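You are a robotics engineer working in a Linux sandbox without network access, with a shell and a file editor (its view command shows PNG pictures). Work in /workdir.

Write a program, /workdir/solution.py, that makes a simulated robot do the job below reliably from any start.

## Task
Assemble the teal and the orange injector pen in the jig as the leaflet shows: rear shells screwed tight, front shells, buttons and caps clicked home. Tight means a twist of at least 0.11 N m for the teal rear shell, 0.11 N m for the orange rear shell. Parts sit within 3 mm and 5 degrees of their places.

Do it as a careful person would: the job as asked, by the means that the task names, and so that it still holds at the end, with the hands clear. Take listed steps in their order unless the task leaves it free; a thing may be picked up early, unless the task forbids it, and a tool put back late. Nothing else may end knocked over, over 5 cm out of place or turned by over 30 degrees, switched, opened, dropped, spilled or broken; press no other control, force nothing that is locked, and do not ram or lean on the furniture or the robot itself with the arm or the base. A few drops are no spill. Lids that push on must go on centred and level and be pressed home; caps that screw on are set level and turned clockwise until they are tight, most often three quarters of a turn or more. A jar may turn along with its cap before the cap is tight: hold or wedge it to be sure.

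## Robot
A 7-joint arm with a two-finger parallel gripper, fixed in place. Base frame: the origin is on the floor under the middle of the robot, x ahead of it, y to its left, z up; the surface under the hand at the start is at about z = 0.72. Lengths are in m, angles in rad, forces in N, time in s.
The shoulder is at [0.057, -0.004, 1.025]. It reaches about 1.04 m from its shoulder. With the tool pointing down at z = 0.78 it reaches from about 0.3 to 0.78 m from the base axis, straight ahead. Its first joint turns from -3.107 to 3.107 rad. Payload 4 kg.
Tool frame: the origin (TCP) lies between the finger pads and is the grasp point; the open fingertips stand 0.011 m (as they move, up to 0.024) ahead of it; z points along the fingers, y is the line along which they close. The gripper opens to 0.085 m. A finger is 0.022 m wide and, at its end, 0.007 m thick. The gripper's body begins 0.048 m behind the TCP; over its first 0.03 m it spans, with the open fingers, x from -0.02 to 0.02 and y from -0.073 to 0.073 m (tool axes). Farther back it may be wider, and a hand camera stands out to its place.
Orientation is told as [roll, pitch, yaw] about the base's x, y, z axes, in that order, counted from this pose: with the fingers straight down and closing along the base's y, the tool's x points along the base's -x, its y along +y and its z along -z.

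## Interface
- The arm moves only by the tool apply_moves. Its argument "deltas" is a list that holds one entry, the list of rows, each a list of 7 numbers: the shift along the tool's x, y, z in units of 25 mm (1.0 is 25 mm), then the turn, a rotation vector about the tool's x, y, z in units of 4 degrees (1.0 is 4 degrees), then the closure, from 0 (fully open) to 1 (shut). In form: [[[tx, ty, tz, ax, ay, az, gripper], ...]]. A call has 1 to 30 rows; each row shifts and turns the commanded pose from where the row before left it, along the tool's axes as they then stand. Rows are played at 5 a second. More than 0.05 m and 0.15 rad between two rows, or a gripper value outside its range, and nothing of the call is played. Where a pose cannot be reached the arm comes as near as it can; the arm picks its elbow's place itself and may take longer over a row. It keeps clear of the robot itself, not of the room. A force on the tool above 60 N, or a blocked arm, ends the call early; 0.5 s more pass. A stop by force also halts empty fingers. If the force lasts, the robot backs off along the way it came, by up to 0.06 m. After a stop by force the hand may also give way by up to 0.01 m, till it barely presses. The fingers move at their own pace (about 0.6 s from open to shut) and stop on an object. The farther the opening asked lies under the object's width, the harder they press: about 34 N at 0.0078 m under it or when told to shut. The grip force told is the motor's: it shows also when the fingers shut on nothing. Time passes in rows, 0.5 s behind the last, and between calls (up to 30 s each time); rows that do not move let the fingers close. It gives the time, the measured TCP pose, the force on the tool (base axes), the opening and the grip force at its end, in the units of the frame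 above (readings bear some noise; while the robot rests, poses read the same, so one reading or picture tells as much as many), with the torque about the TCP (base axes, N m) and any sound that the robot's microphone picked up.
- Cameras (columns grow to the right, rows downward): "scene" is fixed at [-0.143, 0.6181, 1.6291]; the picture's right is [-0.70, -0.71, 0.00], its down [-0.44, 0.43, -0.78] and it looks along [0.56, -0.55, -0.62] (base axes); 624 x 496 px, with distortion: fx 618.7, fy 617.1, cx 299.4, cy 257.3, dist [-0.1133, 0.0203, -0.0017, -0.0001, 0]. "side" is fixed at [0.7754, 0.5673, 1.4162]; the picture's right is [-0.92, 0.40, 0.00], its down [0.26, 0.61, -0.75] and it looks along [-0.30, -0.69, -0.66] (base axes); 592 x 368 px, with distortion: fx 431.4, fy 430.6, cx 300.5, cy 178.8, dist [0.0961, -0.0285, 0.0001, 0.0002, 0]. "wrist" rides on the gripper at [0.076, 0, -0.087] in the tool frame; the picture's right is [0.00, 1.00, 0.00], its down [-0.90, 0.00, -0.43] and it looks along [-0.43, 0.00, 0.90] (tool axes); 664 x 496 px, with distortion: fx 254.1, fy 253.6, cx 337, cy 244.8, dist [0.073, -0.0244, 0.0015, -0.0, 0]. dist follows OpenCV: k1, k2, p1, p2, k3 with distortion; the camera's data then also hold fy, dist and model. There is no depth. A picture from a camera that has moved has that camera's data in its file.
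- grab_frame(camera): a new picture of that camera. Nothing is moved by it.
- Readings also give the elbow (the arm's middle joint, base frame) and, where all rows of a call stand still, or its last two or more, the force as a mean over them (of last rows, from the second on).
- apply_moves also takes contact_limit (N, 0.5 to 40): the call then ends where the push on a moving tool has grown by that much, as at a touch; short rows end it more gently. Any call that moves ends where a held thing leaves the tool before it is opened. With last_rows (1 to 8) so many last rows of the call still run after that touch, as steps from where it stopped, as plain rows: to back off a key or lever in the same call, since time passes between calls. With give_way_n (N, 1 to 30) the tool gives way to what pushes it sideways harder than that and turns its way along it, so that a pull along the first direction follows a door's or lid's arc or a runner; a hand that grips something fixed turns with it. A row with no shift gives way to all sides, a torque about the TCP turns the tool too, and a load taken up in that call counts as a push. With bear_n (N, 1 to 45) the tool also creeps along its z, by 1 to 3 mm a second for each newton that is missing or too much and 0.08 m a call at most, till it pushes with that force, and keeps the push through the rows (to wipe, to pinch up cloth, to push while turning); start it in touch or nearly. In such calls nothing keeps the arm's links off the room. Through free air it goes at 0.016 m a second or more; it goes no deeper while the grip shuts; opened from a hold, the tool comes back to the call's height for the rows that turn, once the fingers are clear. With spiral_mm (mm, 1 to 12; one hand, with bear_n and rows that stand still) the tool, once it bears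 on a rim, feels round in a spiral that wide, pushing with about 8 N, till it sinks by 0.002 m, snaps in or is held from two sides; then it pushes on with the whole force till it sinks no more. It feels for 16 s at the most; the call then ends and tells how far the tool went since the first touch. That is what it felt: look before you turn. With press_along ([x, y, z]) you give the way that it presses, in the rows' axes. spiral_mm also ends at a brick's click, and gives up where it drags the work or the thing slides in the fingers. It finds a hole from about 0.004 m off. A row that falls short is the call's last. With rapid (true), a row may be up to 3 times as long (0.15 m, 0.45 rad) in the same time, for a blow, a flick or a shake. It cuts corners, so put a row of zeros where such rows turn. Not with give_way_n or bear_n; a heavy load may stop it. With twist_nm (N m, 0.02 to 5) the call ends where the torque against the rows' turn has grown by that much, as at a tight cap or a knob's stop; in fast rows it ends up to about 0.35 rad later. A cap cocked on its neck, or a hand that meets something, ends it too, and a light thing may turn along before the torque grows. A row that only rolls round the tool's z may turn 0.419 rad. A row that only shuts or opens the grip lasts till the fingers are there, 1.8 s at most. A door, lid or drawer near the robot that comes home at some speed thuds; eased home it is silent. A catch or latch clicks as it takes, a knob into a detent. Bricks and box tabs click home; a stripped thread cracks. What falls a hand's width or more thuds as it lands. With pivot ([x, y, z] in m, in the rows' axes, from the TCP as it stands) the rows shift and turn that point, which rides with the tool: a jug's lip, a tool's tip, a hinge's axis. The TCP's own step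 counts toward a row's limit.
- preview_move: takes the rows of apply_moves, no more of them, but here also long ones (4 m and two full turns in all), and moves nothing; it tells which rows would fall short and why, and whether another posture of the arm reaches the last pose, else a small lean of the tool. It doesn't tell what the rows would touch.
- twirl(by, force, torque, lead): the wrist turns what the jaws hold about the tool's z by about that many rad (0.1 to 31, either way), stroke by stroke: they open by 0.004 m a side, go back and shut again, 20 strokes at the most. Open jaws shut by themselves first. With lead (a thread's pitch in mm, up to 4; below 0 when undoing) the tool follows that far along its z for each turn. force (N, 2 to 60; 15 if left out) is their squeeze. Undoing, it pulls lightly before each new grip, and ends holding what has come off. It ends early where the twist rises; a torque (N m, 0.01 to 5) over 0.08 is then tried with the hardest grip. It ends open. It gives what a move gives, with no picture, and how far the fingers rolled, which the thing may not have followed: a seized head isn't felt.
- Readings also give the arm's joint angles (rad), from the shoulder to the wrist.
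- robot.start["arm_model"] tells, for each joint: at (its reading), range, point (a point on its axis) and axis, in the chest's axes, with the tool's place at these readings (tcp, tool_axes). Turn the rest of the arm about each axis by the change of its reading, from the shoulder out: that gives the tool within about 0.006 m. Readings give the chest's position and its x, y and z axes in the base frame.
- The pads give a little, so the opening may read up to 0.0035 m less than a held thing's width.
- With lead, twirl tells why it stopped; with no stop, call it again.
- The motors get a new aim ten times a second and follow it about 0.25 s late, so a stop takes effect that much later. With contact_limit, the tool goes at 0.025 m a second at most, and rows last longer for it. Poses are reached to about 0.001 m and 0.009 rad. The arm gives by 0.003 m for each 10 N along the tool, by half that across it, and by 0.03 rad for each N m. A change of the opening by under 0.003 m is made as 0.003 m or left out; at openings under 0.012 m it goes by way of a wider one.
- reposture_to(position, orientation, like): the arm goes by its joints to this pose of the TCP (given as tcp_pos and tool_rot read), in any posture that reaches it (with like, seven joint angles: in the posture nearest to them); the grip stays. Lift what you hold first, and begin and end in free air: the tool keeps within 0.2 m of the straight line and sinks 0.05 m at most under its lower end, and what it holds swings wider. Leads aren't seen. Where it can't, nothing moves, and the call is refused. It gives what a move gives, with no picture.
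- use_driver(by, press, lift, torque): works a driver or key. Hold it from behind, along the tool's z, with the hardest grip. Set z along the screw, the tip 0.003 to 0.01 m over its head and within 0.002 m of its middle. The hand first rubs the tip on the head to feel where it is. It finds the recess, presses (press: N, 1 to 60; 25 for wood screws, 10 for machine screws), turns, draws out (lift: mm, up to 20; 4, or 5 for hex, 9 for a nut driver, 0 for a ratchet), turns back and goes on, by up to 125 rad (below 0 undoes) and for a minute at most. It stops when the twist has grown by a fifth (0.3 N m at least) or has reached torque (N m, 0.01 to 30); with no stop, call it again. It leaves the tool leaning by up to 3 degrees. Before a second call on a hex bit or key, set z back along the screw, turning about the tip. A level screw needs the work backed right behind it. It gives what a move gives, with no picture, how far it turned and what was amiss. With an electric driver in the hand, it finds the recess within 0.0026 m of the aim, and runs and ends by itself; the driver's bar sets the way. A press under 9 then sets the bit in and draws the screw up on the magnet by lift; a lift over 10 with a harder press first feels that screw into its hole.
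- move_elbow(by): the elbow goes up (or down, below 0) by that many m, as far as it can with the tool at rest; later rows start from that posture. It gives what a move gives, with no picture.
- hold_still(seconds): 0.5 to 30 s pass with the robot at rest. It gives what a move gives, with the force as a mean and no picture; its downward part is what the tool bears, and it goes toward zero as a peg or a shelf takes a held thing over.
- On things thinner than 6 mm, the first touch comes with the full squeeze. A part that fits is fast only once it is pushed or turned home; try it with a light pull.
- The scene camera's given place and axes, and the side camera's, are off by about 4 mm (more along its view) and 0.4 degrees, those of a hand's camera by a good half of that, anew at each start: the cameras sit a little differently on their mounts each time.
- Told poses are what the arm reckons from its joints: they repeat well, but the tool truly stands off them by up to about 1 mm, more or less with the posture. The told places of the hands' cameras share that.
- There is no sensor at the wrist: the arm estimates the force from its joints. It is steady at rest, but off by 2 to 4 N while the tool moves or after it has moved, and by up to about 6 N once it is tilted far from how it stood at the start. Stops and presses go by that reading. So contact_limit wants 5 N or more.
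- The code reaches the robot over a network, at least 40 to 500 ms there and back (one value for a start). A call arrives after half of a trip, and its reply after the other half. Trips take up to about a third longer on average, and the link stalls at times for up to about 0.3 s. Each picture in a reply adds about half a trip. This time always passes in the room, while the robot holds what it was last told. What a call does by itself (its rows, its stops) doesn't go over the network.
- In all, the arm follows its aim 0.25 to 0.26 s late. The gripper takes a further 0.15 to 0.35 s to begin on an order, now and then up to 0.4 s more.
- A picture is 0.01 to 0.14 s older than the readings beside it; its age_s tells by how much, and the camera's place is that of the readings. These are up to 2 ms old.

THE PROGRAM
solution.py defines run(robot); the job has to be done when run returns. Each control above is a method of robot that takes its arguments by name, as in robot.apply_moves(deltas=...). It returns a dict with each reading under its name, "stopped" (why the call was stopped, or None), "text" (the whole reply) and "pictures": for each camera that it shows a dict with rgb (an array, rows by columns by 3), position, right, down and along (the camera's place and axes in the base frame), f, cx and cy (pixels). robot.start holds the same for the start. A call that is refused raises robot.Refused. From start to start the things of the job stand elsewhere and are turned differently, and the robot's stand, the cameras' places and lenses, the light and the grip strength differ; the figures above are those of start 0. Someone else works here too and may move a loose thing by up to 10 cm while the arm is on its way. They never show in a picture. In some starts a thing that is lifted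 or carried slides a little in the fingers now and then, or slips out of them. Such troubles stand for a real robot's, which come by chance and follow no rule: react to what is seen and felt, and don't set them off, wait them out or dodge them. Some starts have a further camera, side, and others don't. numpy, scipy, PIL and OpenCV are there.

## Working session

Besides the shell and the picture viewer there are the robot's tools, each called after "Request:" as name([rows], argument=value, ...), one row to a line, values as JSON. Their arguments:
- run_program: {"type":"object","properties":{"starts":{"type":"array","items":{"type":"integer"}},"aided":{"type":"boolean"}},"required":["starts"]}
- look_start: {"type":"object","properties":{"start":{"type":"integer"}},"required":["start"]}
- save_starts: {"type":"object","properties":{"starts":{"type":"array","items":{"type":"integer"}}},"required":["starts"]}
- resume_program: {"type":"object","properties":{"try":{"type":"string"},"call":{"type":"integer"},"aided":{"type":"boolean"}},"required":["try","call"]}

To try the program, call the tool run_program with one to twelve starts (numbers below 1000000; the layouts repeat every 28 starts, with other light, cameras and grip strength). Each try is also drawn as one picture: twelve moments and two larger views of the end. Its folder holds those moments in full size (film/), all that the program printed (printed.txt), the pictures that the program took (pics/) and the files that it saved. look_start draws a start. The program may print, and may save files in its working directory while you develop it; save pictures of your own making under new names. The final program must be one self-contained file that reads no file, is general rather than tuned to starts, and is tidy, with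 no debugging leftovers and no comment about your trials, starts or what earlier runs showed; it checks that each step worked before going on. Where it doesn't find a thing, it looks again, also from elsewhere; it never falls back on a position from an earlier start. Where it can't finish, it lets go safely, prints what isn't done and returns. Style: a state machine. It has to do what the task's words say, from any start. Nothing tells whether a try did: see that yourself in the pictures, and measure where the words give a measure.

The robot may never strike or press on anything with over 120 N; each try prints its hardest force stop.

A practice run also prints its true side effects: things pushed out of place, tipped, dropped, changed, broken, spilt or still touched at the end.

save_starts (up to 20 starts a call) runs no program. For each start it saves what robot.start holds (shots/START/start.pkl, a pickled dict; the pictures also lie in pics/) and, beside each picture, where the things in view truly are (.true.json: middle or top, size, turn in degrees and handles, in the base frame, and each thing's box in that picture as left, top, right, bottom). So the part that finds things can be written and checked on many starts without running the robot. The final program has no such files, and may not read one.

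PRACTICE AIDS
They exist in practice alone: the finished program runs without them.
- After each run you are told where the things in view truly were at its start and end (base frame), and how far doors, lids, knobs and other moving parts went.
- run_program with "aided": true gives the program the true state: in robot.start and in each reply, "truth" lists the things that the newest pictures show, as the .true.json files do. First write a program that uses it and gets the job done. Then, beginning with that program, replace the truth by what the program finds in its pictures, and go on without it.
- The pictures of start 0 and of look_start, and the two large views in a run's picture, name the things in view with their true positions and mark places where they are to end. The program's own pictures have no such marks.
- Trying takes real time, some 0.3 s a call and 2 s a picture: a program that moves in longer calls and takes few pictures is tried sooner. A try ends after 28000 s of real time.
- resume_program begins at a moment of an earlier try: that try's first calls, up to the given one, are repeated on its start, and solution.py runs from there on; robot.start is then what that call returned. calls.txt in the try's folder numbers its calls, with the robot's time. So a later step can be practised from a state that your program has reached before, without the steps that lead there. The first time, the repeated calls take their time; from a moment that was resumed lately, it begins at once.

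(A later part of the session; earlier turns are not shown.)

```bash
cd /workdir && ls && ls runs | tail -30 && wc -l src/*.py && cat build.sh && cat wrap.py
```

```text
base.py
build.sh
cam.py
data.py
dev.py
dry.py
dry2.py
dry3.py
exp1.py
exp2.py
exp3.py
exp4.py
exp5.py
exp6.py
exp7.py
jigs.pkl
jigs.py
kin.py
leaf.py
mem.txt
mont.py
mounts.pkl
o1.txt
o2.txt
pics
prof
rect.py
reg.py
runs
scan.py
scan2.py
scan3.py
shapes0.py
shots
solution.py
src
src_v0
src_v1
src_v2
src_v3
start0
t1.py
t10.py
t11.py
t12.py
t13.py
t2.py
t20.py
t21.py
t22.py
t3.py
t30.py
t31.py
t32.py
t33.py
t34.py
t35.py
t36.py
t37.py
t38.py
t39.py
t4.py
t40.py
t41.py
t42.py
t43.py
t44.py
t45.py
t46.py
t47.py
t5.py
t50.py
t51.py
t52.py
t53.py
t54.py
t55.py
t56.py
t57.py
t58.py
t59.py
t6.py
t60.py
t61.py
t62.py
t63.py
t64.py
t7.py
t8.py
t9.py
tp.py
v
vis.py
wrap.py
026_start409
026_start510
026_start612
026_start713
026_start818
026_start919
027_start2804
027_start2833
027_start2863
027_start2892
027_start2922
027_start2951
027_start2980
027_start3010
027_start3042
027_start3071
027_start3102
027_start3133
031_start1225
031_start3010
031_start4200
031_start4201
031_start4202
031_start4203
031_start4206
031_start4209
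031_start4213
031_start4216
031_start4221
031_start4227
  279 src/1_shapes.py
  327 src/2_vision.py
  301 src/3_scene.py
  147 src/4_arm.py
  252 src/5_plan.py
  393 src/6_job.py
 1699 total
#!/bin/sh
cd /workdir; if [ "$1" = final ]; then cat src/*.py > solution.py; else cat src/*.py wrap.py $1 > solution.py; fi; python3 -c "import ast;ast.parse(open('solution.py').read())"


# ======== dev wrapper ========
import pickle as _pk, time as _time, copy as _copy
_LIMIT = 1900
_T = {'t': 0, 't0': 0, 'n': 0, 'pic': 0, 'truth': [], 'state': ''}
_NAMES = {'syringe': 'labelled syringe', 'spring': 'drive spring'}
def _r(v, k=1e3, d=1): return np.round(np.asarray(v, float) * k, d).tolist()
def _true(th):
    nm = ((th.colour + ' ') if th.colour else '') + _NAMES.get(th.kind, th.kind)
    c = [t for t in _T['truth'] if t['name'] == nm]
    if not c: return ''
    t = min(c, key=lambda t: np.linalg.norm(np.array(t['centre']) - th.centre))
    return f"true-est {_r(np.array(t['centre']) - th.centre)} tilt {t['tilt']} yaw {t['yaw']}"
class _Robot:
    def __init__(s, r): s.r = r; s.start = r.start; s.Refused = r.Refused
    def __getattr__(s, name):
        def call(**kw):
            if _T['t'] - _T['t0'] > _LIMIT or _T['n'] > 2000: raise RuntimeError('watchdog')
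            rep = getattr(s.r, name)(**kw); _T['n'] += 1
            if 'truth' in rep and name == 'grab_frame': _T['truth'] = rep['truth']
            if 'time' in rep: _T['t'] = rep['time']
            opts = {k: v for k, v in kw.items() if k not in ('deltas', 'camera', 'press_along')}
            if name != 'grab_frame' and (opts or rep['stopped'] or rep.get('heard') or len(kw['deltas'][0]) == 1):
                print(f"      call {_T['n']} t {_T['t']} rows {len(kw.get('deltas', [[]])[0])} {opts if name == 'apply_moves' else name} p {_r(rep['tcp_pos'])} F {rep['contact_force']} Mz {rep['moment'][2]} w {_r(rep['width'])} ff {rep['finger_force']} {rep.get('heard', '')} {(rep['stopped'] or '')[:110]}")
            return rep
        return call
def _wrap(cls, name, after):
    f = getattr(cls, name)
    def g(self, *a, **k):
        out = f(self, *a, **k); after(self, out, *a); return out
    g.__name__ = name; setattr(cls, name, g)
def _state(name):
    f = getattr(Job, name)
    def g(self):
        _T['state'] = name
        print(f"{name} [call {_T['n']} t {_T['t']} cpu {_time.process_time():.0f}] {self.todo[0] if self.todo and name == 'choose' else ''}")
        out = f(self)
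        if name == 'choose' and out and out.__name__ == 'approach':
            m = self.move; a, b = stance_of(np.array([m.pick.pose, m.place.pose]))
            print(f"   {m.part} at {_r(m.part.centre, d=0)} ax {_r(m.part.axis, 1, 2)} -> {_r(m.goal.base, d=0)} ax {_r(m.goal.axis, 1, 2)} tilt {np.degrees(np.arctan2(m.grip.axis[0], -m.grip.axis[2])):.0f} base {_r(m.grip.base, d=0)} room {_r([m.pick.opening - m.width, m.place.opening - m.width], d=0)} drop {_r(m.place.drop)} cost {getattr(m, 'cost', 0):.1f} pick {_r(a[3:], 1, 2)} place {_r(b[3:], 1, 2)}")
        if name == 'lift': print(f'   load {self.tare - self.arm.force[2]:.1f}')
        if name == 'survey':
            print('   mount', _r(self.scene.mount), 'missing', self.scene.missing(), 'posts', len(self.scene.posts))
            for p in self.scene.loose: print('    ', p, _r(p.centre, d=0), _r(p.axis, 1, 2), getattr(p, 'dbg', ''))
        return out
    g.__name__ = name; setattr(Job, name, g)
for _n, _f in list(vars(Job).items()):
    if callable(_f) and _f.__code__.co_argcount == 1 and _n not in ('__init__', 'run', 'look', 'body', 'seat', 'home', 'let_go', 'step_done'): _state(_n)
def _looked(arm, view, *a):
    _T['pic'] += 1; j = _T['job']; S = j.scene
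    _pk.dump(dict(state=_T['state'], call=_T['n'], pose=arm.pose, opening=arm.opening, eye=view.told_eye, mount=S.mount, plates=S.plates, posts=S.posts, loose=S.loose, nests=S.nests, pens=S.pens, held=j.held, move=j.move, todo=j.todo, truth=_T['truth']) | {'v': 1}, _Pickle(f"ctx/{_T['pic']:03d}.pkl"))
class _Pickle:
    def __init__(s, path): s.f = open(path, 'wb', buffering=0)
    def write(s, b): return s.f.write(b)
def _plain(o):
    if isinstance(o, (Thing, Plate, Move, Spot)): return (type(o).__name__, {k: _plain(v) for k, v in vars(o).items()})
    if isinstance(o, list): return [_plain(v) for v in o]
    if isinstance(o, dict): return {k: _plain(v) for k, v in o.items()}
    return o
def _looked(arm, view, *a):
    _T['pic'] += 1; j = _T['job']; S = j.scene
    with open('ctx.pkl', 'ab') as f:
        _pk.dump(_plain(dict(pic=_T['pic'], state=_T['state'], call=_T['n'], pose=arm.pose, opening=arm.opening, eye=view.told_eye, mount=S.mount, plates=S.plates, posts=S.posts, loose=S.loose, nests=S.nests, pens=S.pens, held=j.held, move=j.move, todo=j.todo, truth=_T['truth'])), f)
_wrap(Arm, 'look', _looked)
def _recognised(s, out, th, views, *a):
    if _T['state'] == 'survey': return
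    more = ''
    if _T['state'] == 'check' and _T['job'].mounting and th.kind != 'safety cap':
        nxt = s.seat(PARTS[PARTS.index(th.kind) + 1], _T['job'].todo[0][1]); nxt.base += (nxt.kind == 'rear shell') * THREAD * UP; o = s.things()
        more = f"absent {nxt.kind[:6]} {s.rate(nxt, views, [v.without(o) for v in views], o, SINKING):.2f} dz {(th.base[2] - _T['job'].move.goal.base[2]) * 1e3:.1f}"
    print(f"   pic {_T['pic']} recognise {th} {out:.2f} {th.dbg} base {_r(th.base)} {_true(th)} {more}")
_wrap(Scene, 'recognise', _recognised)
_wrap(Job, 'sight_held', lambda j, out, *a: print(f"   pic {_T['pic']} held " + ' '.join(f"{g[0]:.2f}/{np.linalg.norm(g[1].base - j.move.grip.base) * 1e3:.1f}" for g in j.guesses) + f" now {_r(j.held.base - j.move.grip.base)} {_true(j.held.moved(j.arm.pose))}"))
_wrap(Job, 'sight_pen', lambda j, out, v: print(f"   pic {_T['pic']} pen {_r(j.nest.base[:2])} " + ' | '.join(_true(p) for p in j.pen if p.kind[-5:] == 'shell')))
_wrap(Job, 'touch', lambda j, out, *a: print(f"   touch {out * 1e3:.1f}"))
_wrap(Relief, 'plan', lambda r, m, *a: m and setattr(m, 'cost', r.cost))
_taper = taper
def taper(*a):
    out = _taper(*a); print(f"   taper {out * 1e3:.2f} axis {_r(a[0].axis, 1, 2)} views {len(a[1])}"); return out
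def _probe(arm, out, poses, *a):
    if len(poses) and _T['truth']:
        T = arm.robot.r.grab_frame(camera='scene')['truth']; c = _T['job'].todo[0][1]
        g = {t['name'].split()[1]: t for t in T if t['name'].startswith(c)}
        if 'rear' in g and 'front' in g: print('      probe rear z', g['rear']['centre'][2], 'yaw', g['rear']['yaw'], 'front', g['front']['yaw'], 'rel', (g['rear']['yaw'] - g['front']['yaw'] + 180) % 360 - 180, 'tilt', g['rear']['tilt'])
_wrap(Arm, 'bear', _probe)
def run(robot):
    import traceback
    import signal
    cv2.setNumThreads(1); _T['t0'] = _T['t'] = robot.start['time']
    def _cpu(*a): raise RuntimeError('cpu watchdog')
    try: signal.signal(signal.SIGPROF, _cpu); signal.setitimer(signal.ITIMER_PROF, 800)
    except Exception as e: print('no timer', e)
    _T['job'] = job = Job(_Robot(robot))
    try: job.run()
    except Exception: print(traceback.format_exc())
    print('END', _T['t'], 'cpu', _time.process_time(), '\n' * 3000)
```

```bash
cd /workdir && cat src/1_shapes.py src/2_vision.py
```

```text
"""Assembles the teal and the orange injector pen in the jig, in the order of the leaflet.

Everything is found with the hand camera: the parts are solids of revolution that are matched by colour
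and then fitted to the edges in the pictures. Grasps and paths are planned over a height map of the
table. The job itself is the state machine in class Job, at the end of the file.
"""
from contextlib import suppress
from dataclasses import dataclass, replace
from functools import lru_cache
from itertools import product

import cv2
import numpy as np
from scipy.spatial.transform import Rotation, Slerp

MM = 1e-3
UP = np.array([0.0, 0.0, 1.0])
TABLE = 0.72
PLATE = TABLE + 12 * MM                     # top of the trays and of the jig
AREA = np.array([[0.2, -0.7], [1.05, 0.7]])  # corners of the region that is searched and mapped
COLOURS = ("teal", "orange")


# ---------------------------------------------------------------- geometry

def unit(v):
    return v / np.maximum(np.linalg.norm(v, axis=-1, keepdims=True), 1e-12)


def turn(rotvec):
    return Rotation.from_rotvec(rotvec).as_matrix()


def across(axis):
    """Two unit vectors at right angles to an axis and to each other."""
    u = unit(np.cross(axis, [1.0, 0, 0] if abs(axis[0]) < 0.8 else [0, 1.0, 0]))
    return u, np.cross(axis, u)


def level(angle):
    return np.stack([np.cos(angle), np.sin(angle), np.zeros_like(angle)], -1)


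def ramp(x, zero, one):
    return np.clip((x - zero) / (one - zero), 0, 1)


def disc(radius):
    k = np.arange(-int(radius), int(radius) + 1)
    return (np.hypot(k[:, None], k) <= radius).astype(np.uint8)


def grid(cell):
    """Middles of the cells that cover AREA, as an array of x by y by 2."""
    x, y = (np.arange(lo + cell / 2, hi, cell) for lo, hi in AREA.T)
    return np.stack(np.meshgrid(x, y, indexing="ij"), -1)


def at_height(xy, z):
    return np.concatenate([xy, np.broadcast_to(z, xy.shape[:-1])[..., None]], -1)


def frame(axes, origin):
    """Poses as 4 by 4 matrices."""
    pose = np.zeros(np.broadcast_shapes(np.shape(axes)[:-2], np.shape(origin)[:-1]) + (4, 4))
    pose[..., :3, :3], pose[..., :3, 3], pose[..., 3, 3] = axes, origin, 1
    return pose


def raised(pose, rise):
    return frame(pose[..., :3, :3], pose[..., :3, 3] + np.multiply.outer(rise, UP))


def placed(pose, points):
    """Where points that ride with a pose, or with each of many, come to lie."""
    return points @ pose[..., :3, :3].swapaxes(-1, -2) + pose[..., None, :3, 3]


def pierce(origins, ways, bands):
    """Where rays enter and leave cylinders (rows of base, axis, length, radius), in units of their ways."""
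    base, axis, length, radius = bands[:, :3], bands[:, 3:6], bands[:, 6], bands[:, 7]
    h = origins @ axis.T - (base * axis).sum(1)
    dh = ways @ axis.T
    dh = np.where(abs(dh) < 1e-9, 1e-9, dh)
    a = (ways * ways).sum(1)[:, None] - dh * dh + 1e-12
    b = (origins * ways).sum(1)[:, None] - ways @ base.T - h * dh
    c = (origins * origins).sum(1)[:, None] - 2 * origins @ base.T + (base * base).sum(1) - h * h - radius ** 2
    square = b * b - a * c
    root = np.sqrt(np.maximum(square, 0))
    ends = -h / dh, (length - h) / dh
    enter = np.maximum((-b - root) / a, np.minimum(*ends))
    leave = np.minimum((-b + root) / a, np.maximum(*ends))
    return np.where((square > 0) & (leave > enter), enter, np.inf), leave


# ---------------------------------------------------------------- the things on the table

class Shape:
    """A solid of revolution: bands of (top, radius, look) from the bottom up, and its rims (height, radius), in mm."""

    def __init__(self, bands, rims, hole=0.0):
        self.tops = np.array([band[0] for band in bands]) * MM
        self.bottoms = np.r_[0, self.tops[:-1]]
        self.radii = np.array([band[1] for band in bands]) * MM
        self.looks = [band[2] for band in bands]
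        self.rims = np.array(rims).reshape(-1, 2) * MM
        self.hole = hole * MM
        self.length, self.radius = self.tops[-1], self.radii.max()


SHAPES = {
    "nose cap": Shape([(32, 14.55, "hue")], [(0.4, 14.55), (31.6, 14.55), (31.6, 11.2)]),
    "front shell": Shape(
        [(28, 11.1, "pale"), (34, 14.6, "pale"), (56, 14.6, "hue"), (62, 14.6, "pale"), (70, 11.1, "pale")],
        [(0.4, 11.1), (28, 14.6), (34, 14.6), (56, 14.6), (62, 14.6), (69.3, 11.1), (69.3, 7.55)]),
    "syringe": Shape(
        [(18, 4.5, "pale"), (40, 7.1, None), (78, 7.35, "hue"), (80, 7.1, None), (82, 10.3, None)],
        [(0.3, 4.5), (40, 7.35), (81, 10.3)]),
    "plunger rod": Shape(
        [(24.5, 5.2, "pale"), (33.5, 8.9, "pale"), (58, 5.2, "pale")],
        [(0.6, 5.2), (24.7, 8.9), (33.3, 8.9), (57.4, 5.2)]),
    "spring": Shape([(34, 7.6, "wire")], []),
    "rear shell": Shape(
        [(22, 14.55, "pale"), (68, 14.55, "hue"), (76, 14.55, "pale"), (84, 7.9, "pale")],
        [(0.3, 14.55), (22, 14.55), (68, 14.55), (76, 14.55), (83.8, 7.9)]),
    "trigger button": Shape([(15, 10.5, "hue"), (16, 9.6, "hue")], [(0.2, 10.5), (15, 10.5)]),
    "safety cap": Shape([(3, 14.7, "pale"), (21, 14.7, "hue"), (22, 12.8, "hue")], [(0.2, 14.7), (22, 12.8)]),
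    "nest": Shape([(16, 19.85, "hue")], [(0, 19.85), (15.7, 19.85), (15.7, 15)], hole=15),
    "tall tube": Shape([(36, 11.5, None)], []),
    "short tube": Shape([(16, 9.5, None)], []),
    "peg": Shape([(12, 5, None)], []),
    "stud": Shape([(5, 7, None)], []),
    "low ring": Shape([(4, 17, None)], [], hole=15),
    "socket": Shape([(16, 18, None)], [], hole=15),
}
PARTS = list(SHAPES)[:8]                    # in the order of the leaflet
COLOURLESS = ("plunger rod", "spring")


@dataclass(eq=False)
class Thing:
    """A part, a nest or a post of a tray. Its axis runs from its base (the end that belongs below) to its top."""
    kind: str
    colour: str
    base: np.ndarray
    axis: np.ndarray

    def __str__(self):
        return f"{self.colour} {self.kind}" if self.colour else self.kind

    @property
    def name(self):
        return self.kind, self.colour

    @property
    def shape(self):
        return SHAPES[self.kind]

    @property
    def centre(self):
        return self.base + self.axis * self.shape.length / 2

    @property
    def upright(self):
        return self.axis[2] > 0.9

    @property
    def lying(self):
        return abs(self.axis[2]) < 0.9

    @property
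    def top(self):
        return max(hull[:, 2].max() for hull in self.hulls())

    @property
    def bands(self):
        s = self.shape
        return np.c_[self.base + s.bottoms[:, None] * self.axis, np.tile(self.axis, (len(s.tops), 1)),
                     s.tops - s.bottoms, s.radii]

    @property
    def pose(self):
        """A frame at the base with z along the axis, and y level."""
        y = unit(np.cross(self.axis, UP if self.lying else self.base))
        return frame(np.c_[np.cross(y, self.axis), y, self.axis], self.base)

    def moved(self, pose):
        return Thing(self.kind, self.colour, placed(pose, self.base[None])[0], pose[:3, :3] @ self.axis)

    def flip(self):
        self.base, self.axis = self.base + self.axis * self.shape.length, -self.axis

    def hulls(self, margin=0.0):
        """For each band, points on its lower and on its upper rim."""
        u, v = across(self.axis)
        t = np.linspace(0, 2 * np.pi, 16, endpoint=False)[:, None]
        for band in self.bands:
            ring = band[:3] + (band[7] + margin) * (np.cos(t) * u + np.sin(t) * v)
            yield np.concatenate([ring, ring + band[6] * self.axis])

    def shift(self, twist):
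        """Moves the thing by a shift and a turn about its centre."""
        centre = self.centre + twist[:3]
        self.axis = turn(twist[3:]) @ self.axis
        self.base = centre - self.axis * self.shape.length / 2

    def skin(self, gap, margin=0.0):
        """Points on circles about the axis, along the whole length."""
        s, (u, v) = self.shape, across(self.axis)
        points = []
        for bottom, top, radius in zip(s.bottoms, s.tops, s.radii + margin):
            h = np.linspace(bottom, top, int((top - bottom) / gap) + 2)[:, None, None]
            t = np.linspace(0, 2 * np.pi, max(8, int(2 * np.pi * radius / gap)), endpoint=False)[:, None]
            points.append((self.base + h * self.axis + radius * (np.cos(t) * u + np.sin(t) * v)).reshape(-1, 3))
        return np.concatenate(points)

    def outline(self, eye, gap=1.5 * MM):
        """Points on the rims and on the contour as seen from a place, with their tangents."""
        s, (u, v) = self.shape, across(self.axis)
        points, tangents = [np.zeros((0, 3))], [np.zeros((0, 3))]
        for h, radius in s.rims:
            t = np.linspace(0, 2 * np.pi, int(2 * np.pi * radius / gap), endpoint=False)[:, None]
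            points.append(self.base + h * self.axis + radius * (np.cos(t) * u + np.sin(t) * v))
            tangents.append(np.cos(t) * v - np.sin(t) * u)
        out = eye - self.base
        out -= (out @ self.axis) * self.axis
        side = np.cross(self.axis, unit(out))
        for bottom, top, radius in zip(s.bottoms, s.tops, s.radii):
            cos = radius / max(np.linalg.norm(out), 1e-9)
            h = np.arange(bottom + gap / 2, top, gap)[:, None]
            for sign in (1, -1) if cos < 0.75 else ():
                points.append(self.base + h * self.axis + radius * (cos * unit(out) + sign * np.sqrt(1 - cos ** 2) * side))
                tangents.append(np.tile(self.axis, (len(h), 1)))
        return np.concatenate(points), np.concatenate(tangents)


@dataclass(eq=False)
class Plate:
    """A tray or the jig: a rectangle that stands 12 mm above the table."""
    middle: np.ndarray
    heading: float
    half: np.ndarray

    def local(self, xy):
        return (xy - self.middle) @ turn(UP * self.heading)[:2, :2]

    def place(self, local):
        return local @ turn(UP * self.heading)[:2, :2].T + self.middle

    def outside(self, xy):
        """How far points lie outside the rim; below 0 on the plate."""
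        return (abs(self.local(xy)) - self.half).max(-1)


# ---------------------------------------------------------------- the hand

CAMERA = np.array([76, 0, -87]) * MM        # its place in the tool frame


def fingertip(opening):
    """How far the fingertips stand ahead of the TCP."""
    return np.sqrt(57.5 ** 2 - (opening / MM / 2 - 5.7) ** 2) * MM - 33 * MM


def hand_boxes(opening):
    """The hand as boxes (lowest corner, highest corner) in the tool frame; the last four lie behind the camera."""
    y, tip = opening / MM / 2, fingertip(opening) / MM
    finger = np.array([[(-11, y, tip - 37.5), (11, y + 8, tip)],
                       [(-11, y + 8, tip - 37.5), (11, y + 12.5, tip - 7)],
                       [(-14, y + 8, tip - 45), (14, y + 17, tip - 32)],
                       [(-20, y + 1, tip - 60), (20, y + 32, tip - 39)],
                       [(-20, y, -95), (20, max(y + 32, 65), tip - 57)]])
    other = finger * (1, -1, 1)
    body = np.array([[(-20, -30, -95), (20, 30, -50)],
                     [(-58, -40, -120), (40, 40, -84)],
                     [(40, -16, -120), (98, 16, -81)],
                     [(-42, -48, -165), (80, 48, -135)],
                     [(-46, -50, -330), (46, 50, -120)]])
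    return np.sort(np.concatenate([finger, other, body]), 1) * MM


# ---------------------------------------------------------------- pictures

def packed(share):
    """A map of shares from 0 to 1 as bytes."""
    return np.uint8(share * 255.9)


def sample(image, pixels):
    """A byte map's values, from 0 to 1, at pixels (column, row) of any array shape; 0 outside the picture."""
    flat = pixels.reshape(-1, 2).astype(np.float32)
    padded = np.concatenate([flat, np.zeros((1024 - len(flat) % 1024, 2), np.float32)]).reshape(-1, 1024, 2)
    values = cv2.remap(image, padded, None, cv2.INTER_LINEAR).reshape(-1, *image.shape[2:])
    return values[:len(flat)].reshape(pixels.shape[:-1] + image.shape[2:]) / np.float32(255)


@lru_cache(4)
def pixel_rays(size, lens):
    """The way that each pixel looks, in the camera's axes."""
    pixels = np.stack(np.meshgrid(np.arange(size[1]), np.arange(size[0])), -1).reshape(-1, 1, 2).astype(float)
    matrix = np.array([[lens[0], 0, lens[2]], [0, lens[1], lens[3]], [0, 0, 1]])
    flat = cv2.undistortPoints(pixels, matrix, np.array(lens[4:])).reshape(*size, 2)
    return at_height(flat, 1.0).astype(np.float32)


class View:
    """A picture of the hand camera, with maps of what each pixel looks like."""

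    def __init__(self, picture, pose, opening, mount):
        self.told_eye = np.array(picture["position"], float)
        self.told_axes = np.array([picture["right"], picture["down"], picture["along"]], float)
        self.lens = (picture["f"], picture.get("fy", picture["f"]), picture["cx"], picture["cy"],
                     *picture.get("dist", [0.0] * 5))
        self.remount(mount)
        self.image = cv2.GaussianBlur(np.asarray(picture["rgb"], np.uint8), (0, 0), 0.6)
        self.rays = pixel_rays(self.image.shape[:2], self.lens)
        self.clear = self.beside_hand(pose[:3, 3], pose[:3, :3], opening)
        self.classify()

    def remount(self, mount):
        """Corrects the told place of the camera by a shift and a turn in its own axes."""
        self.eye = self.told_eye + mount[:3] @ self.told_axes
        self.axes = turn(-mount[3:]) @ self.told_axes

    def project(self, points):
        fx, fy, cx, cy, k1, k2, p1, p2, k3 = self.lens
        seen = (points - self.eye) @ self.axes.T
        depth = np.maximum(seen[..., 2], 1e-3)
        x, y = np.clip(seen[..., 0] / depth, -1.6, 1.6), np.clip(seen[..., 1] / depth, -1.25, 1.25)
        r2 = x * x + y * y
        q = np.minimum(r2, 2.7)
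        k = 1 + q * (k1 + q * (k2 + q * k3))
        return np.stack([(x * k + 2 * p1 * x * y + p2 * (r2 + 2 * x * x)) * fx + cx,
                         (y * k + 2 * p2 * x * y + p1 * (r2 + 2 * y * y)) * fy + cy], -1)

    def beside_hand(self, tcp, tool, opening):
        """A map of the pixels that the hand does not hide."""
        ways = self.rays[::2, ::2] @ (self.axes @ tool).astype(np.float32) + np.float32(1e-7)
        eye = (self.eye - tcp) @ tool
        hidden = np.zeros(ways.shape[:2], bool)
        for box in hand_boxes(opening)[:-4]:
            a, b = ((corner - eye).astype(np.float32) / ways for corner in box)
            hidden |= np.maximum(np.minimum(a, b).max(-1), 0) < np.maximum(a, b).min(-1)
        clear = cv2.resize(packed(~hidden), self.image.shape[1::-1], interpolation=cv2.INTER_NEAREST)
        return cv2.erode(clear, disc(2.5), borderValue=0)

    def classify(self):
        """Tells colours by how they differ from the green of the table, which takes out light and colour cast."""
        image = self.image + np.float32(3)
        red, green, blue = np.moveaxis(image, -1, 0)
        greenish = (red * blue < 0.84 * green ** 2) & (np.minimum(red, blue) > 0.55 * green) & (green > 70) & (self.clear > 0)
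        self.table = np.median(image[greenish], 0) if greenish.sum() > 500 else np.float32([130, 165, 145])
        red, light, blue = np.moveaxis(image / self.table, -1, 0)
        warmth, blueness = np.log(red / light), np.log(blue / light)
        grey = ramp(warmth, 0.05, 0.13) * ramp(warmth - blueness, 0.6, 0.3)
        self.looks = {
            "teal": packed(ramp(light - red, 0.08, 0.24)),
            "orange": packed(ramp(red - blue, 0.35, 0.7)),
            "table": packed(ramp(np.hypot(warmth, blueness), 0.11, 0.06) * ramp(light, 0.35, 0.5)),
            "grey": packed(grey),
            "dark": packed(grey * ramp(light, 0.7, 0.55)),
        }

    def ground(self, z):
        """Where each pixel's ray meets a level plane."""
        ways = self.rays @ self.axes.astype(np.float32)
        return self.eye[:2] + ways[..., :2] * ((z - self.eye[2]) / np.minimum(ways[..., 2], -1e-3))[..., None]

    def know_plates(self, plates):
        """Tells grey and white things from the trays and the jig behind them."""
        ground, grey = self.ground(PLATE), self.looks["grey"] / np.float32(255)
        light = (self.image[..., 1] + np.float32(3)) / self.table[1]
        pale, self.bare = grey * ramp(light, 0.3, 0.45), self.looks["table"]
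        for plate in plates:
            outside = plate.outside(ground)
            on = (outside < 0) & (self.clear > 0) & (grey > 0.5)
            if on.sum() > 50:
                shade = np.median(light[on])
                unlike = ramp(light / shade, *((0.92, 0.78) if shade > 0.7 else (1.25, 1.6)))
                pale = np.where(outside < 1.5 * MM, grey * unlike, pale)
                self.bare = np.where(on, packed(1 - unlike), self.bare)
        self.looks["pale"] = packed(pale)
        self.looks["wire"] = packed(ramp(cv2.GaussianBlur(pale, (0, 0), 1.0), 0.1, 0.6))

    def without(self, things, margin=0.7 * MM):
        """A map of the pixels that neither the hand nor one of the things takes up."""
        free = self.clear.copy()
        for thing in things:
            if (thing.centre - self.eye) @ self.axes[2] < 0.03:
                continue
            for pixels in map(self.project, thing.hulls(margin)):
                if thing.shape.hole:
                    for loop in (pixels[:16], (pixels[:16] + pixels[16:]) / 2, pixels[16:]):
                        cv2.polylines(free, [np.int32(loop.round())], True, 0, 4)
                else:
                    cv2.fillConvexPoly(free, cv2.convexHull(np.int32(pixels.round())), 0)
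        return free


def mosaic(views, values, xy, z):
    """The mean over the views of one map each, at places on a level plane."""
    total = weight = 0
    for view, value in zip(views, values):
        pixels = view.project(at_height(xy, z))
        near = sample(view.clear, pixels) / ((xy - view.eye[:2]) ** 2).sum(-1).clip(0.03) ** 2
        total, weight = total + near * sample(value, pixels), weight + near
    return np.float32(total / (weight + 1))


# ---------------------------------------------------------------- matching by colour

SLANTS = 36     # directions of view, from along a thing's axis to against it, that have a stencil each


@lru_cache(None)
def stencils(kind, count=48):
    """For each slant, points that cover the thing's picture and as many around it, with the look they stand for.

    The points are given as (toward the camera, sideways, along the axis) from the thing's centre."""
    shape = SHAPES[kind]
    bands = Thing(kind, None, -UP * shape.length / 2, UP).bands
    is_hue = np.array([look == "hue" for look in shape.looks])
    known = np.array([look is not None for look in shape.looks])
    points, hues, weights = [], [], []
    for slant in np.linspace(0, np.pi, SLANTS + 1):
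        eye = 0.25 * np.array([np.sin(slant), 0, np.cos(slant)])
        u, v = np.meshgrid(np.arange(-56, 57) * MM, np.arange(-26, 27) * MM)
        ways = (u[..., None] * np.cross(unit(eye), (0, 1, 0)) + v[..., None] * (0, 1, 0) - eye).reshape(-1, 3)
        enter, _ = pierce(np.tile(eye, (len(ways), 1)), ways, bands)
        band, depth = enter.argmin(1), enter.min(1)
        hit = np.isfinite(depth)
        gap, label = cv2.distanceTransformWithLabels(np.uint8(~hit).reshape(u.shape), cv2.DIST_L2, 5,
                                                     labelType=cv2.DIST_LABEL_PIXEL)
        nearest = np.flatnonzero(hit)[label.ravel() - 1]
        spots = eye + ways * depth[nearest, None]
        solid = np.hypot(spots[:, 0], spots[:, 1]) >= shape.hole
        inside = np.flatnonzero(hit & known[band] & solid)
        around = np.flatnonzero((gap.ravel() > 2) & (gap.ravel() < 5) & known[band[nearest]])
        share = len(inside) / max((hit & solid).sum(), 1)
        inside, around = (x if len(x) else np.zeros(1, int) for x in (inside, around))
        order = np.random.default_rng(0).permutation
        chosen = np.r_[np.resize(order(inside), count), np.resize(order(around), count)]
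        points.append(spots[chosen])
        hues.append(is_hue[band[nearest[chosen]]])
        weights.append(min(1.0, 2 * share))
    return np.float32(points), np.array(hues), np.array(weights)


def likeness(kind, colour, centres, axes, views, frees):
    """How well a thing at each of many poses explains the pictures (1 at best), and how many views' worth saw it."""
    points, hues, weights = stencils(kind)
    half = points.shape[1] // 2
    plain = "wire" if "wire" in SHAPES[kind].looks else "pale"
    sums, seen = np.zeros((len(centres), 2)), np.zeros((len(centres), 2))
    for view, free in zip(views, frees):
        pixels = view.project(centres)
        index = np.flatnonzero((abs(pixels / view.clear.shape[::-1] - 0.5) < 0.5).all(1))
        if not len(index):
            continue
        axis, to_eye = axes[index], view.eye - centres[index]
        cos = (unit(to_eye) * axis).sum(1)
        out = unit(unit(to_eye) - cos[:, None] * axis)
        slant = np.round(np.arccos(cos.clip(-1, 1)) / np.pi * SLANTS).astype(int)
        frame = np.float32(np.stack([out, np.cross(axis, out), axis], 1))
        pixels = view.project(points[slant] @ frame + centres[index, None])
        maps = sample(cv2.merge([view.looks[plain], view.looks[colour or plain], free]), pixels)
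        weight = maps[..., 2] * (weights[slant] * ramp(np.linalg.norm(to_eye, axis=1), 0.6, 0.35))[:, None]
        value = np.where(hues[slant], maps[..., 1], maps[..., 0])
        sums[index] += (weight * value).reshape(-1, 2, half).mean(2)
        seen[index] += weight.reshape(-1, 2, half).mean(2)
    return (sums[:, 0] + 0.03) / (seen[:, 0] + 0.1) - sums[:, 1] / (seen[:, 1] + 0.02), seen[:, 0]


def match_colours(thing, views, frees, moves):
    """Moves a thing, by the twists that are open to it, to where its colours match the pictures best."""
    moves = moves[moves.any(1)]
    for size in (1, 1, 0.5, 0.25):
        steps = np.array(list(product((-size, 0, size), repeat=len(moves)))) @ moves
        match, _ = likeness(*thing.name, thing.centre + steps[:, :3], turn(steps[:, 3:]) @ thing.axis, views, frees)
        weights = np.exp((match - match.max()) / 0.02)
        thing.shift(weights @ steps / weights.sum())


def gape(cup, views, others):
    """Above 0 if the upper end of a cup looks open, a darker hollow in a bright rim, or its lower end closed."""
    (u, v), t = across(cup.axis), np.arange(120)[:, None]
    spots = np.sqrt(t / len(t)) * cup.shape.radius * (np.cos(2.4 * t) * u + np.sin(2.4 * t) * v)
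    total = 0.0
    for view, end in product(nearest_views(views, cup.centre), (1, -1)):
        middle = cup.centre + end * cup.axis * cup.shape.length / 2
        facing, pixels = end * unit(view.eye - middle) @ cup.axis, view.project(middle + spots)
        if facing > 0.4 and sample(view.without(others), pixels).mean() > 0.9:
            light = sample(view.image, pixels).max(1) * (sample(view.looks[cup.colour], pixels) > 0.3)
            total += end * facing * np.clip(0.87 - np.median(light[:50]) / (np.percentile(light, 88) + 0.01), -0.13, 0.13)
    return total


# ---------------------------------------------------------------- fitting to edges

def edge_points(view, thing, others):
    """The points of a thing's outline that a view can show, with their tangents."""
    points, tangents = thing.outline(view.eye)
    keep = sample(view.clear, view.project(points)) > 0.99
    points, tangents = points[keep], tangents[keep]
    if len(points):
        bands = np.concatenate([t.bands for t in [thing, *others] if t is thing or not t.shape.hole])
        bands[:, :3] += 0.15 * MM * bands[:, 3:6]
        bands[:, 6:] -= (0.3 * MM, 0.2 * MM)
        enter, leave = pierce(points, view.eye - points, bands)
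        keep = ~((enter < 1) & (leave > 0)).any(1)
        points, tangents = points[keep], tangents[keep]
    return points, tangents


def edges_near(view, points, tangents, reach):
    """For outline points: how their pixels move with them across the outline, and the offsets and strengths of edges."""
    pixels = view.project(points)
    slopes = np.stack([view.project(points + 1e-5 * way) - pixels for way in np.eye(3)], -1) / 1e-5
    along = np.einsum("nij,nj->ni", slopes, tangents)
    normal = unit(along[:, ::-1] * (-1, 1))
    steps = np.arange(-reach - 1.5, reach + 1.51, 0.5)
    profile = sample(view.image, pixels[:, None] + steps[:, None] * normal[:, None])
    change = np.linalg.norm(profile[:, 4:] - profile[:, :-4], axis=2)
    a, b, c = change[:, :-2], change[:, 1:-1], change[:, 2:]
    offsets = steps[3:-3] + 0.25 * (a - c) / np.minimum(a - 2 * b + c, -1e-8)
    peak = (b > a) & (b >= c)
    size = np.minimum(np.linalg.norm(along, axis=1) * MM, 1.5)
    return np.einsum("nij,ni->nj", slopes, normal), offsets * peak, peak * b * b / (b * b + 0.08 ** 2), size


def fit(loose, views, others=(), mount=None, blurs=(3, 2, 1.3, 0.9, 0.6, 0.5)):
    """Moves things till their outlines lie on the edges in the pictures, and gives the share that does, for each.

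    loose holds (things, moves): the rows of moves are the twists that these things may make together, each as
    long as is likely. A mount that is passed in is corrected along with them."""
    ends = np.cumsum([0 if mount is None else 6] + [len(moves) for _, moves in loose])
    spread = np.array([3 * MM] * 3 + [0.005] * 3)
    state = np.zeros(ends[-1])
    if mount is not None:
        state[:6] = mount / spread
    members = [(i, thing, moves) for i, (things, moves) in enumerate(loose) for thing in things]
    everything = [thing for _, thing, _ in members] + list(others)
    for blur in blurs:
        rows, found, owners = [], [], []
        for view in views:
            for i, thing, moves in members:
                near = [t for t in everything if t is not thing and np.linalg.norm(t.centre - thing.centre) < 0.15]
                points, tangents = edge_points(view, thing, near)
                if not len(points):
                    continue
                pull, *edges = edges_near(view, points, tangents, np.ceil(2.5 * blur))
                row = np.zeros((len(points), len(state)))
                row[:, ends[i]:ends[i + 1]] = np.c_[pull, np.cross(points - thing.centre, pull)] @ moves.T
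                if mount is not None:
                    row[:, :6] = -np.c_[pull @ view.axes.T, np.cross(points - view.eye, pull) @ view.axes.T] * spread
                rows.append(row)
                found.append(edges)
                owners.append(np.full(len(points), i))
        if not rows:
            return np.zeros(len(loose))
        rows, owners = np.concatenate(rows), np.concatenate(owners)
        offsets, strengths, sizes = (np.concatenate(column) for column in zip(*found))
        step = np.zeros(len(state))
        for _ in range(8):
            votes = strengths * np.exp(-0.5 * ((offsets - (rows @ step)[:, None]) / blur) ** 2)
            support = votes.sum(1)
            aim = (votes * offsets).sum(1) / (support + 1e-9)
            weighted = rows.T * (sizes * support / (support + 0.3) / (4 * blur ** 2 + 1))
            step = np.linalg.solve(weighted @ rows + np.eye(len(state)), weighted @ aim - state)
        state += step
        for i, thing, moves in members:
            thing.shift(step[ends[i]:ends[i + 1]] @ moves)
        if mount is not None:
            mount[:] = state[:6] * spread
            for view in views:
                view.remount(mount)
    return np.bincount(owners, sizes * support.clip(0, 1), len(loose)) / (np.bincount(owners, sizes, len(loose)) + 3)


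def taper(rod, views, others):
    """How much thicker a rod's lower stem looks than its upper one."""
    total = weight = 0.0
    for view in views:
        points, tangents = edge_points(view, rod, others)
        along = (points - rod.centre) @ rod.axis
        out = unit(points - rod.centre - along[:, None] * rod.axis)
        side = np.sign(np.cross(out, view.eye - points) @ rod.axis)
        stem = (abs(tangents @ rod.axis) > 0.9) & (abs(abs(along) - 17 * MM) < 9 * MM)
        flanks = [stem & (np.sign(along) == end) & (side == s) for end in (-1, 1) for s in (-1, 1)]
        if min(flank.sum() for flank in flanks) > 3:
            pull, offsets, strengths, _ = edges_near(view, points, tangents, 2)
            best = np.arange(len(points)), (strengths * np.exp(-offsets ** 2 / 3)).argmax(1)
            scale = (pull * out).sum(1)
            trust = min((strengths[best] * scale ** 2)[flank].sum() for flank in flanks)
            total += trust * np.dot([np.median(offsets[best][flank] / scale[flank]) for flank in flanks], (1, 1, -1, -1))
            weight += trust
    return total / (weight + 1)


def twists(shifts=(), turns=()):
    """Moves for fit, from shifts and turns."""
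    return np.array([np.r_[s, 0, 0, 0] for s in shifts] + [np.r_[0, 0, 0, t] for t in turns]).reshape(-1, 6)


SLIDING = twists(4 * MM * np.eye(3)[:2])    # for a thing that stands on something
SINKING = twists(np.diag([1, 1, 4]) * MM)   # for a part in a pen
```

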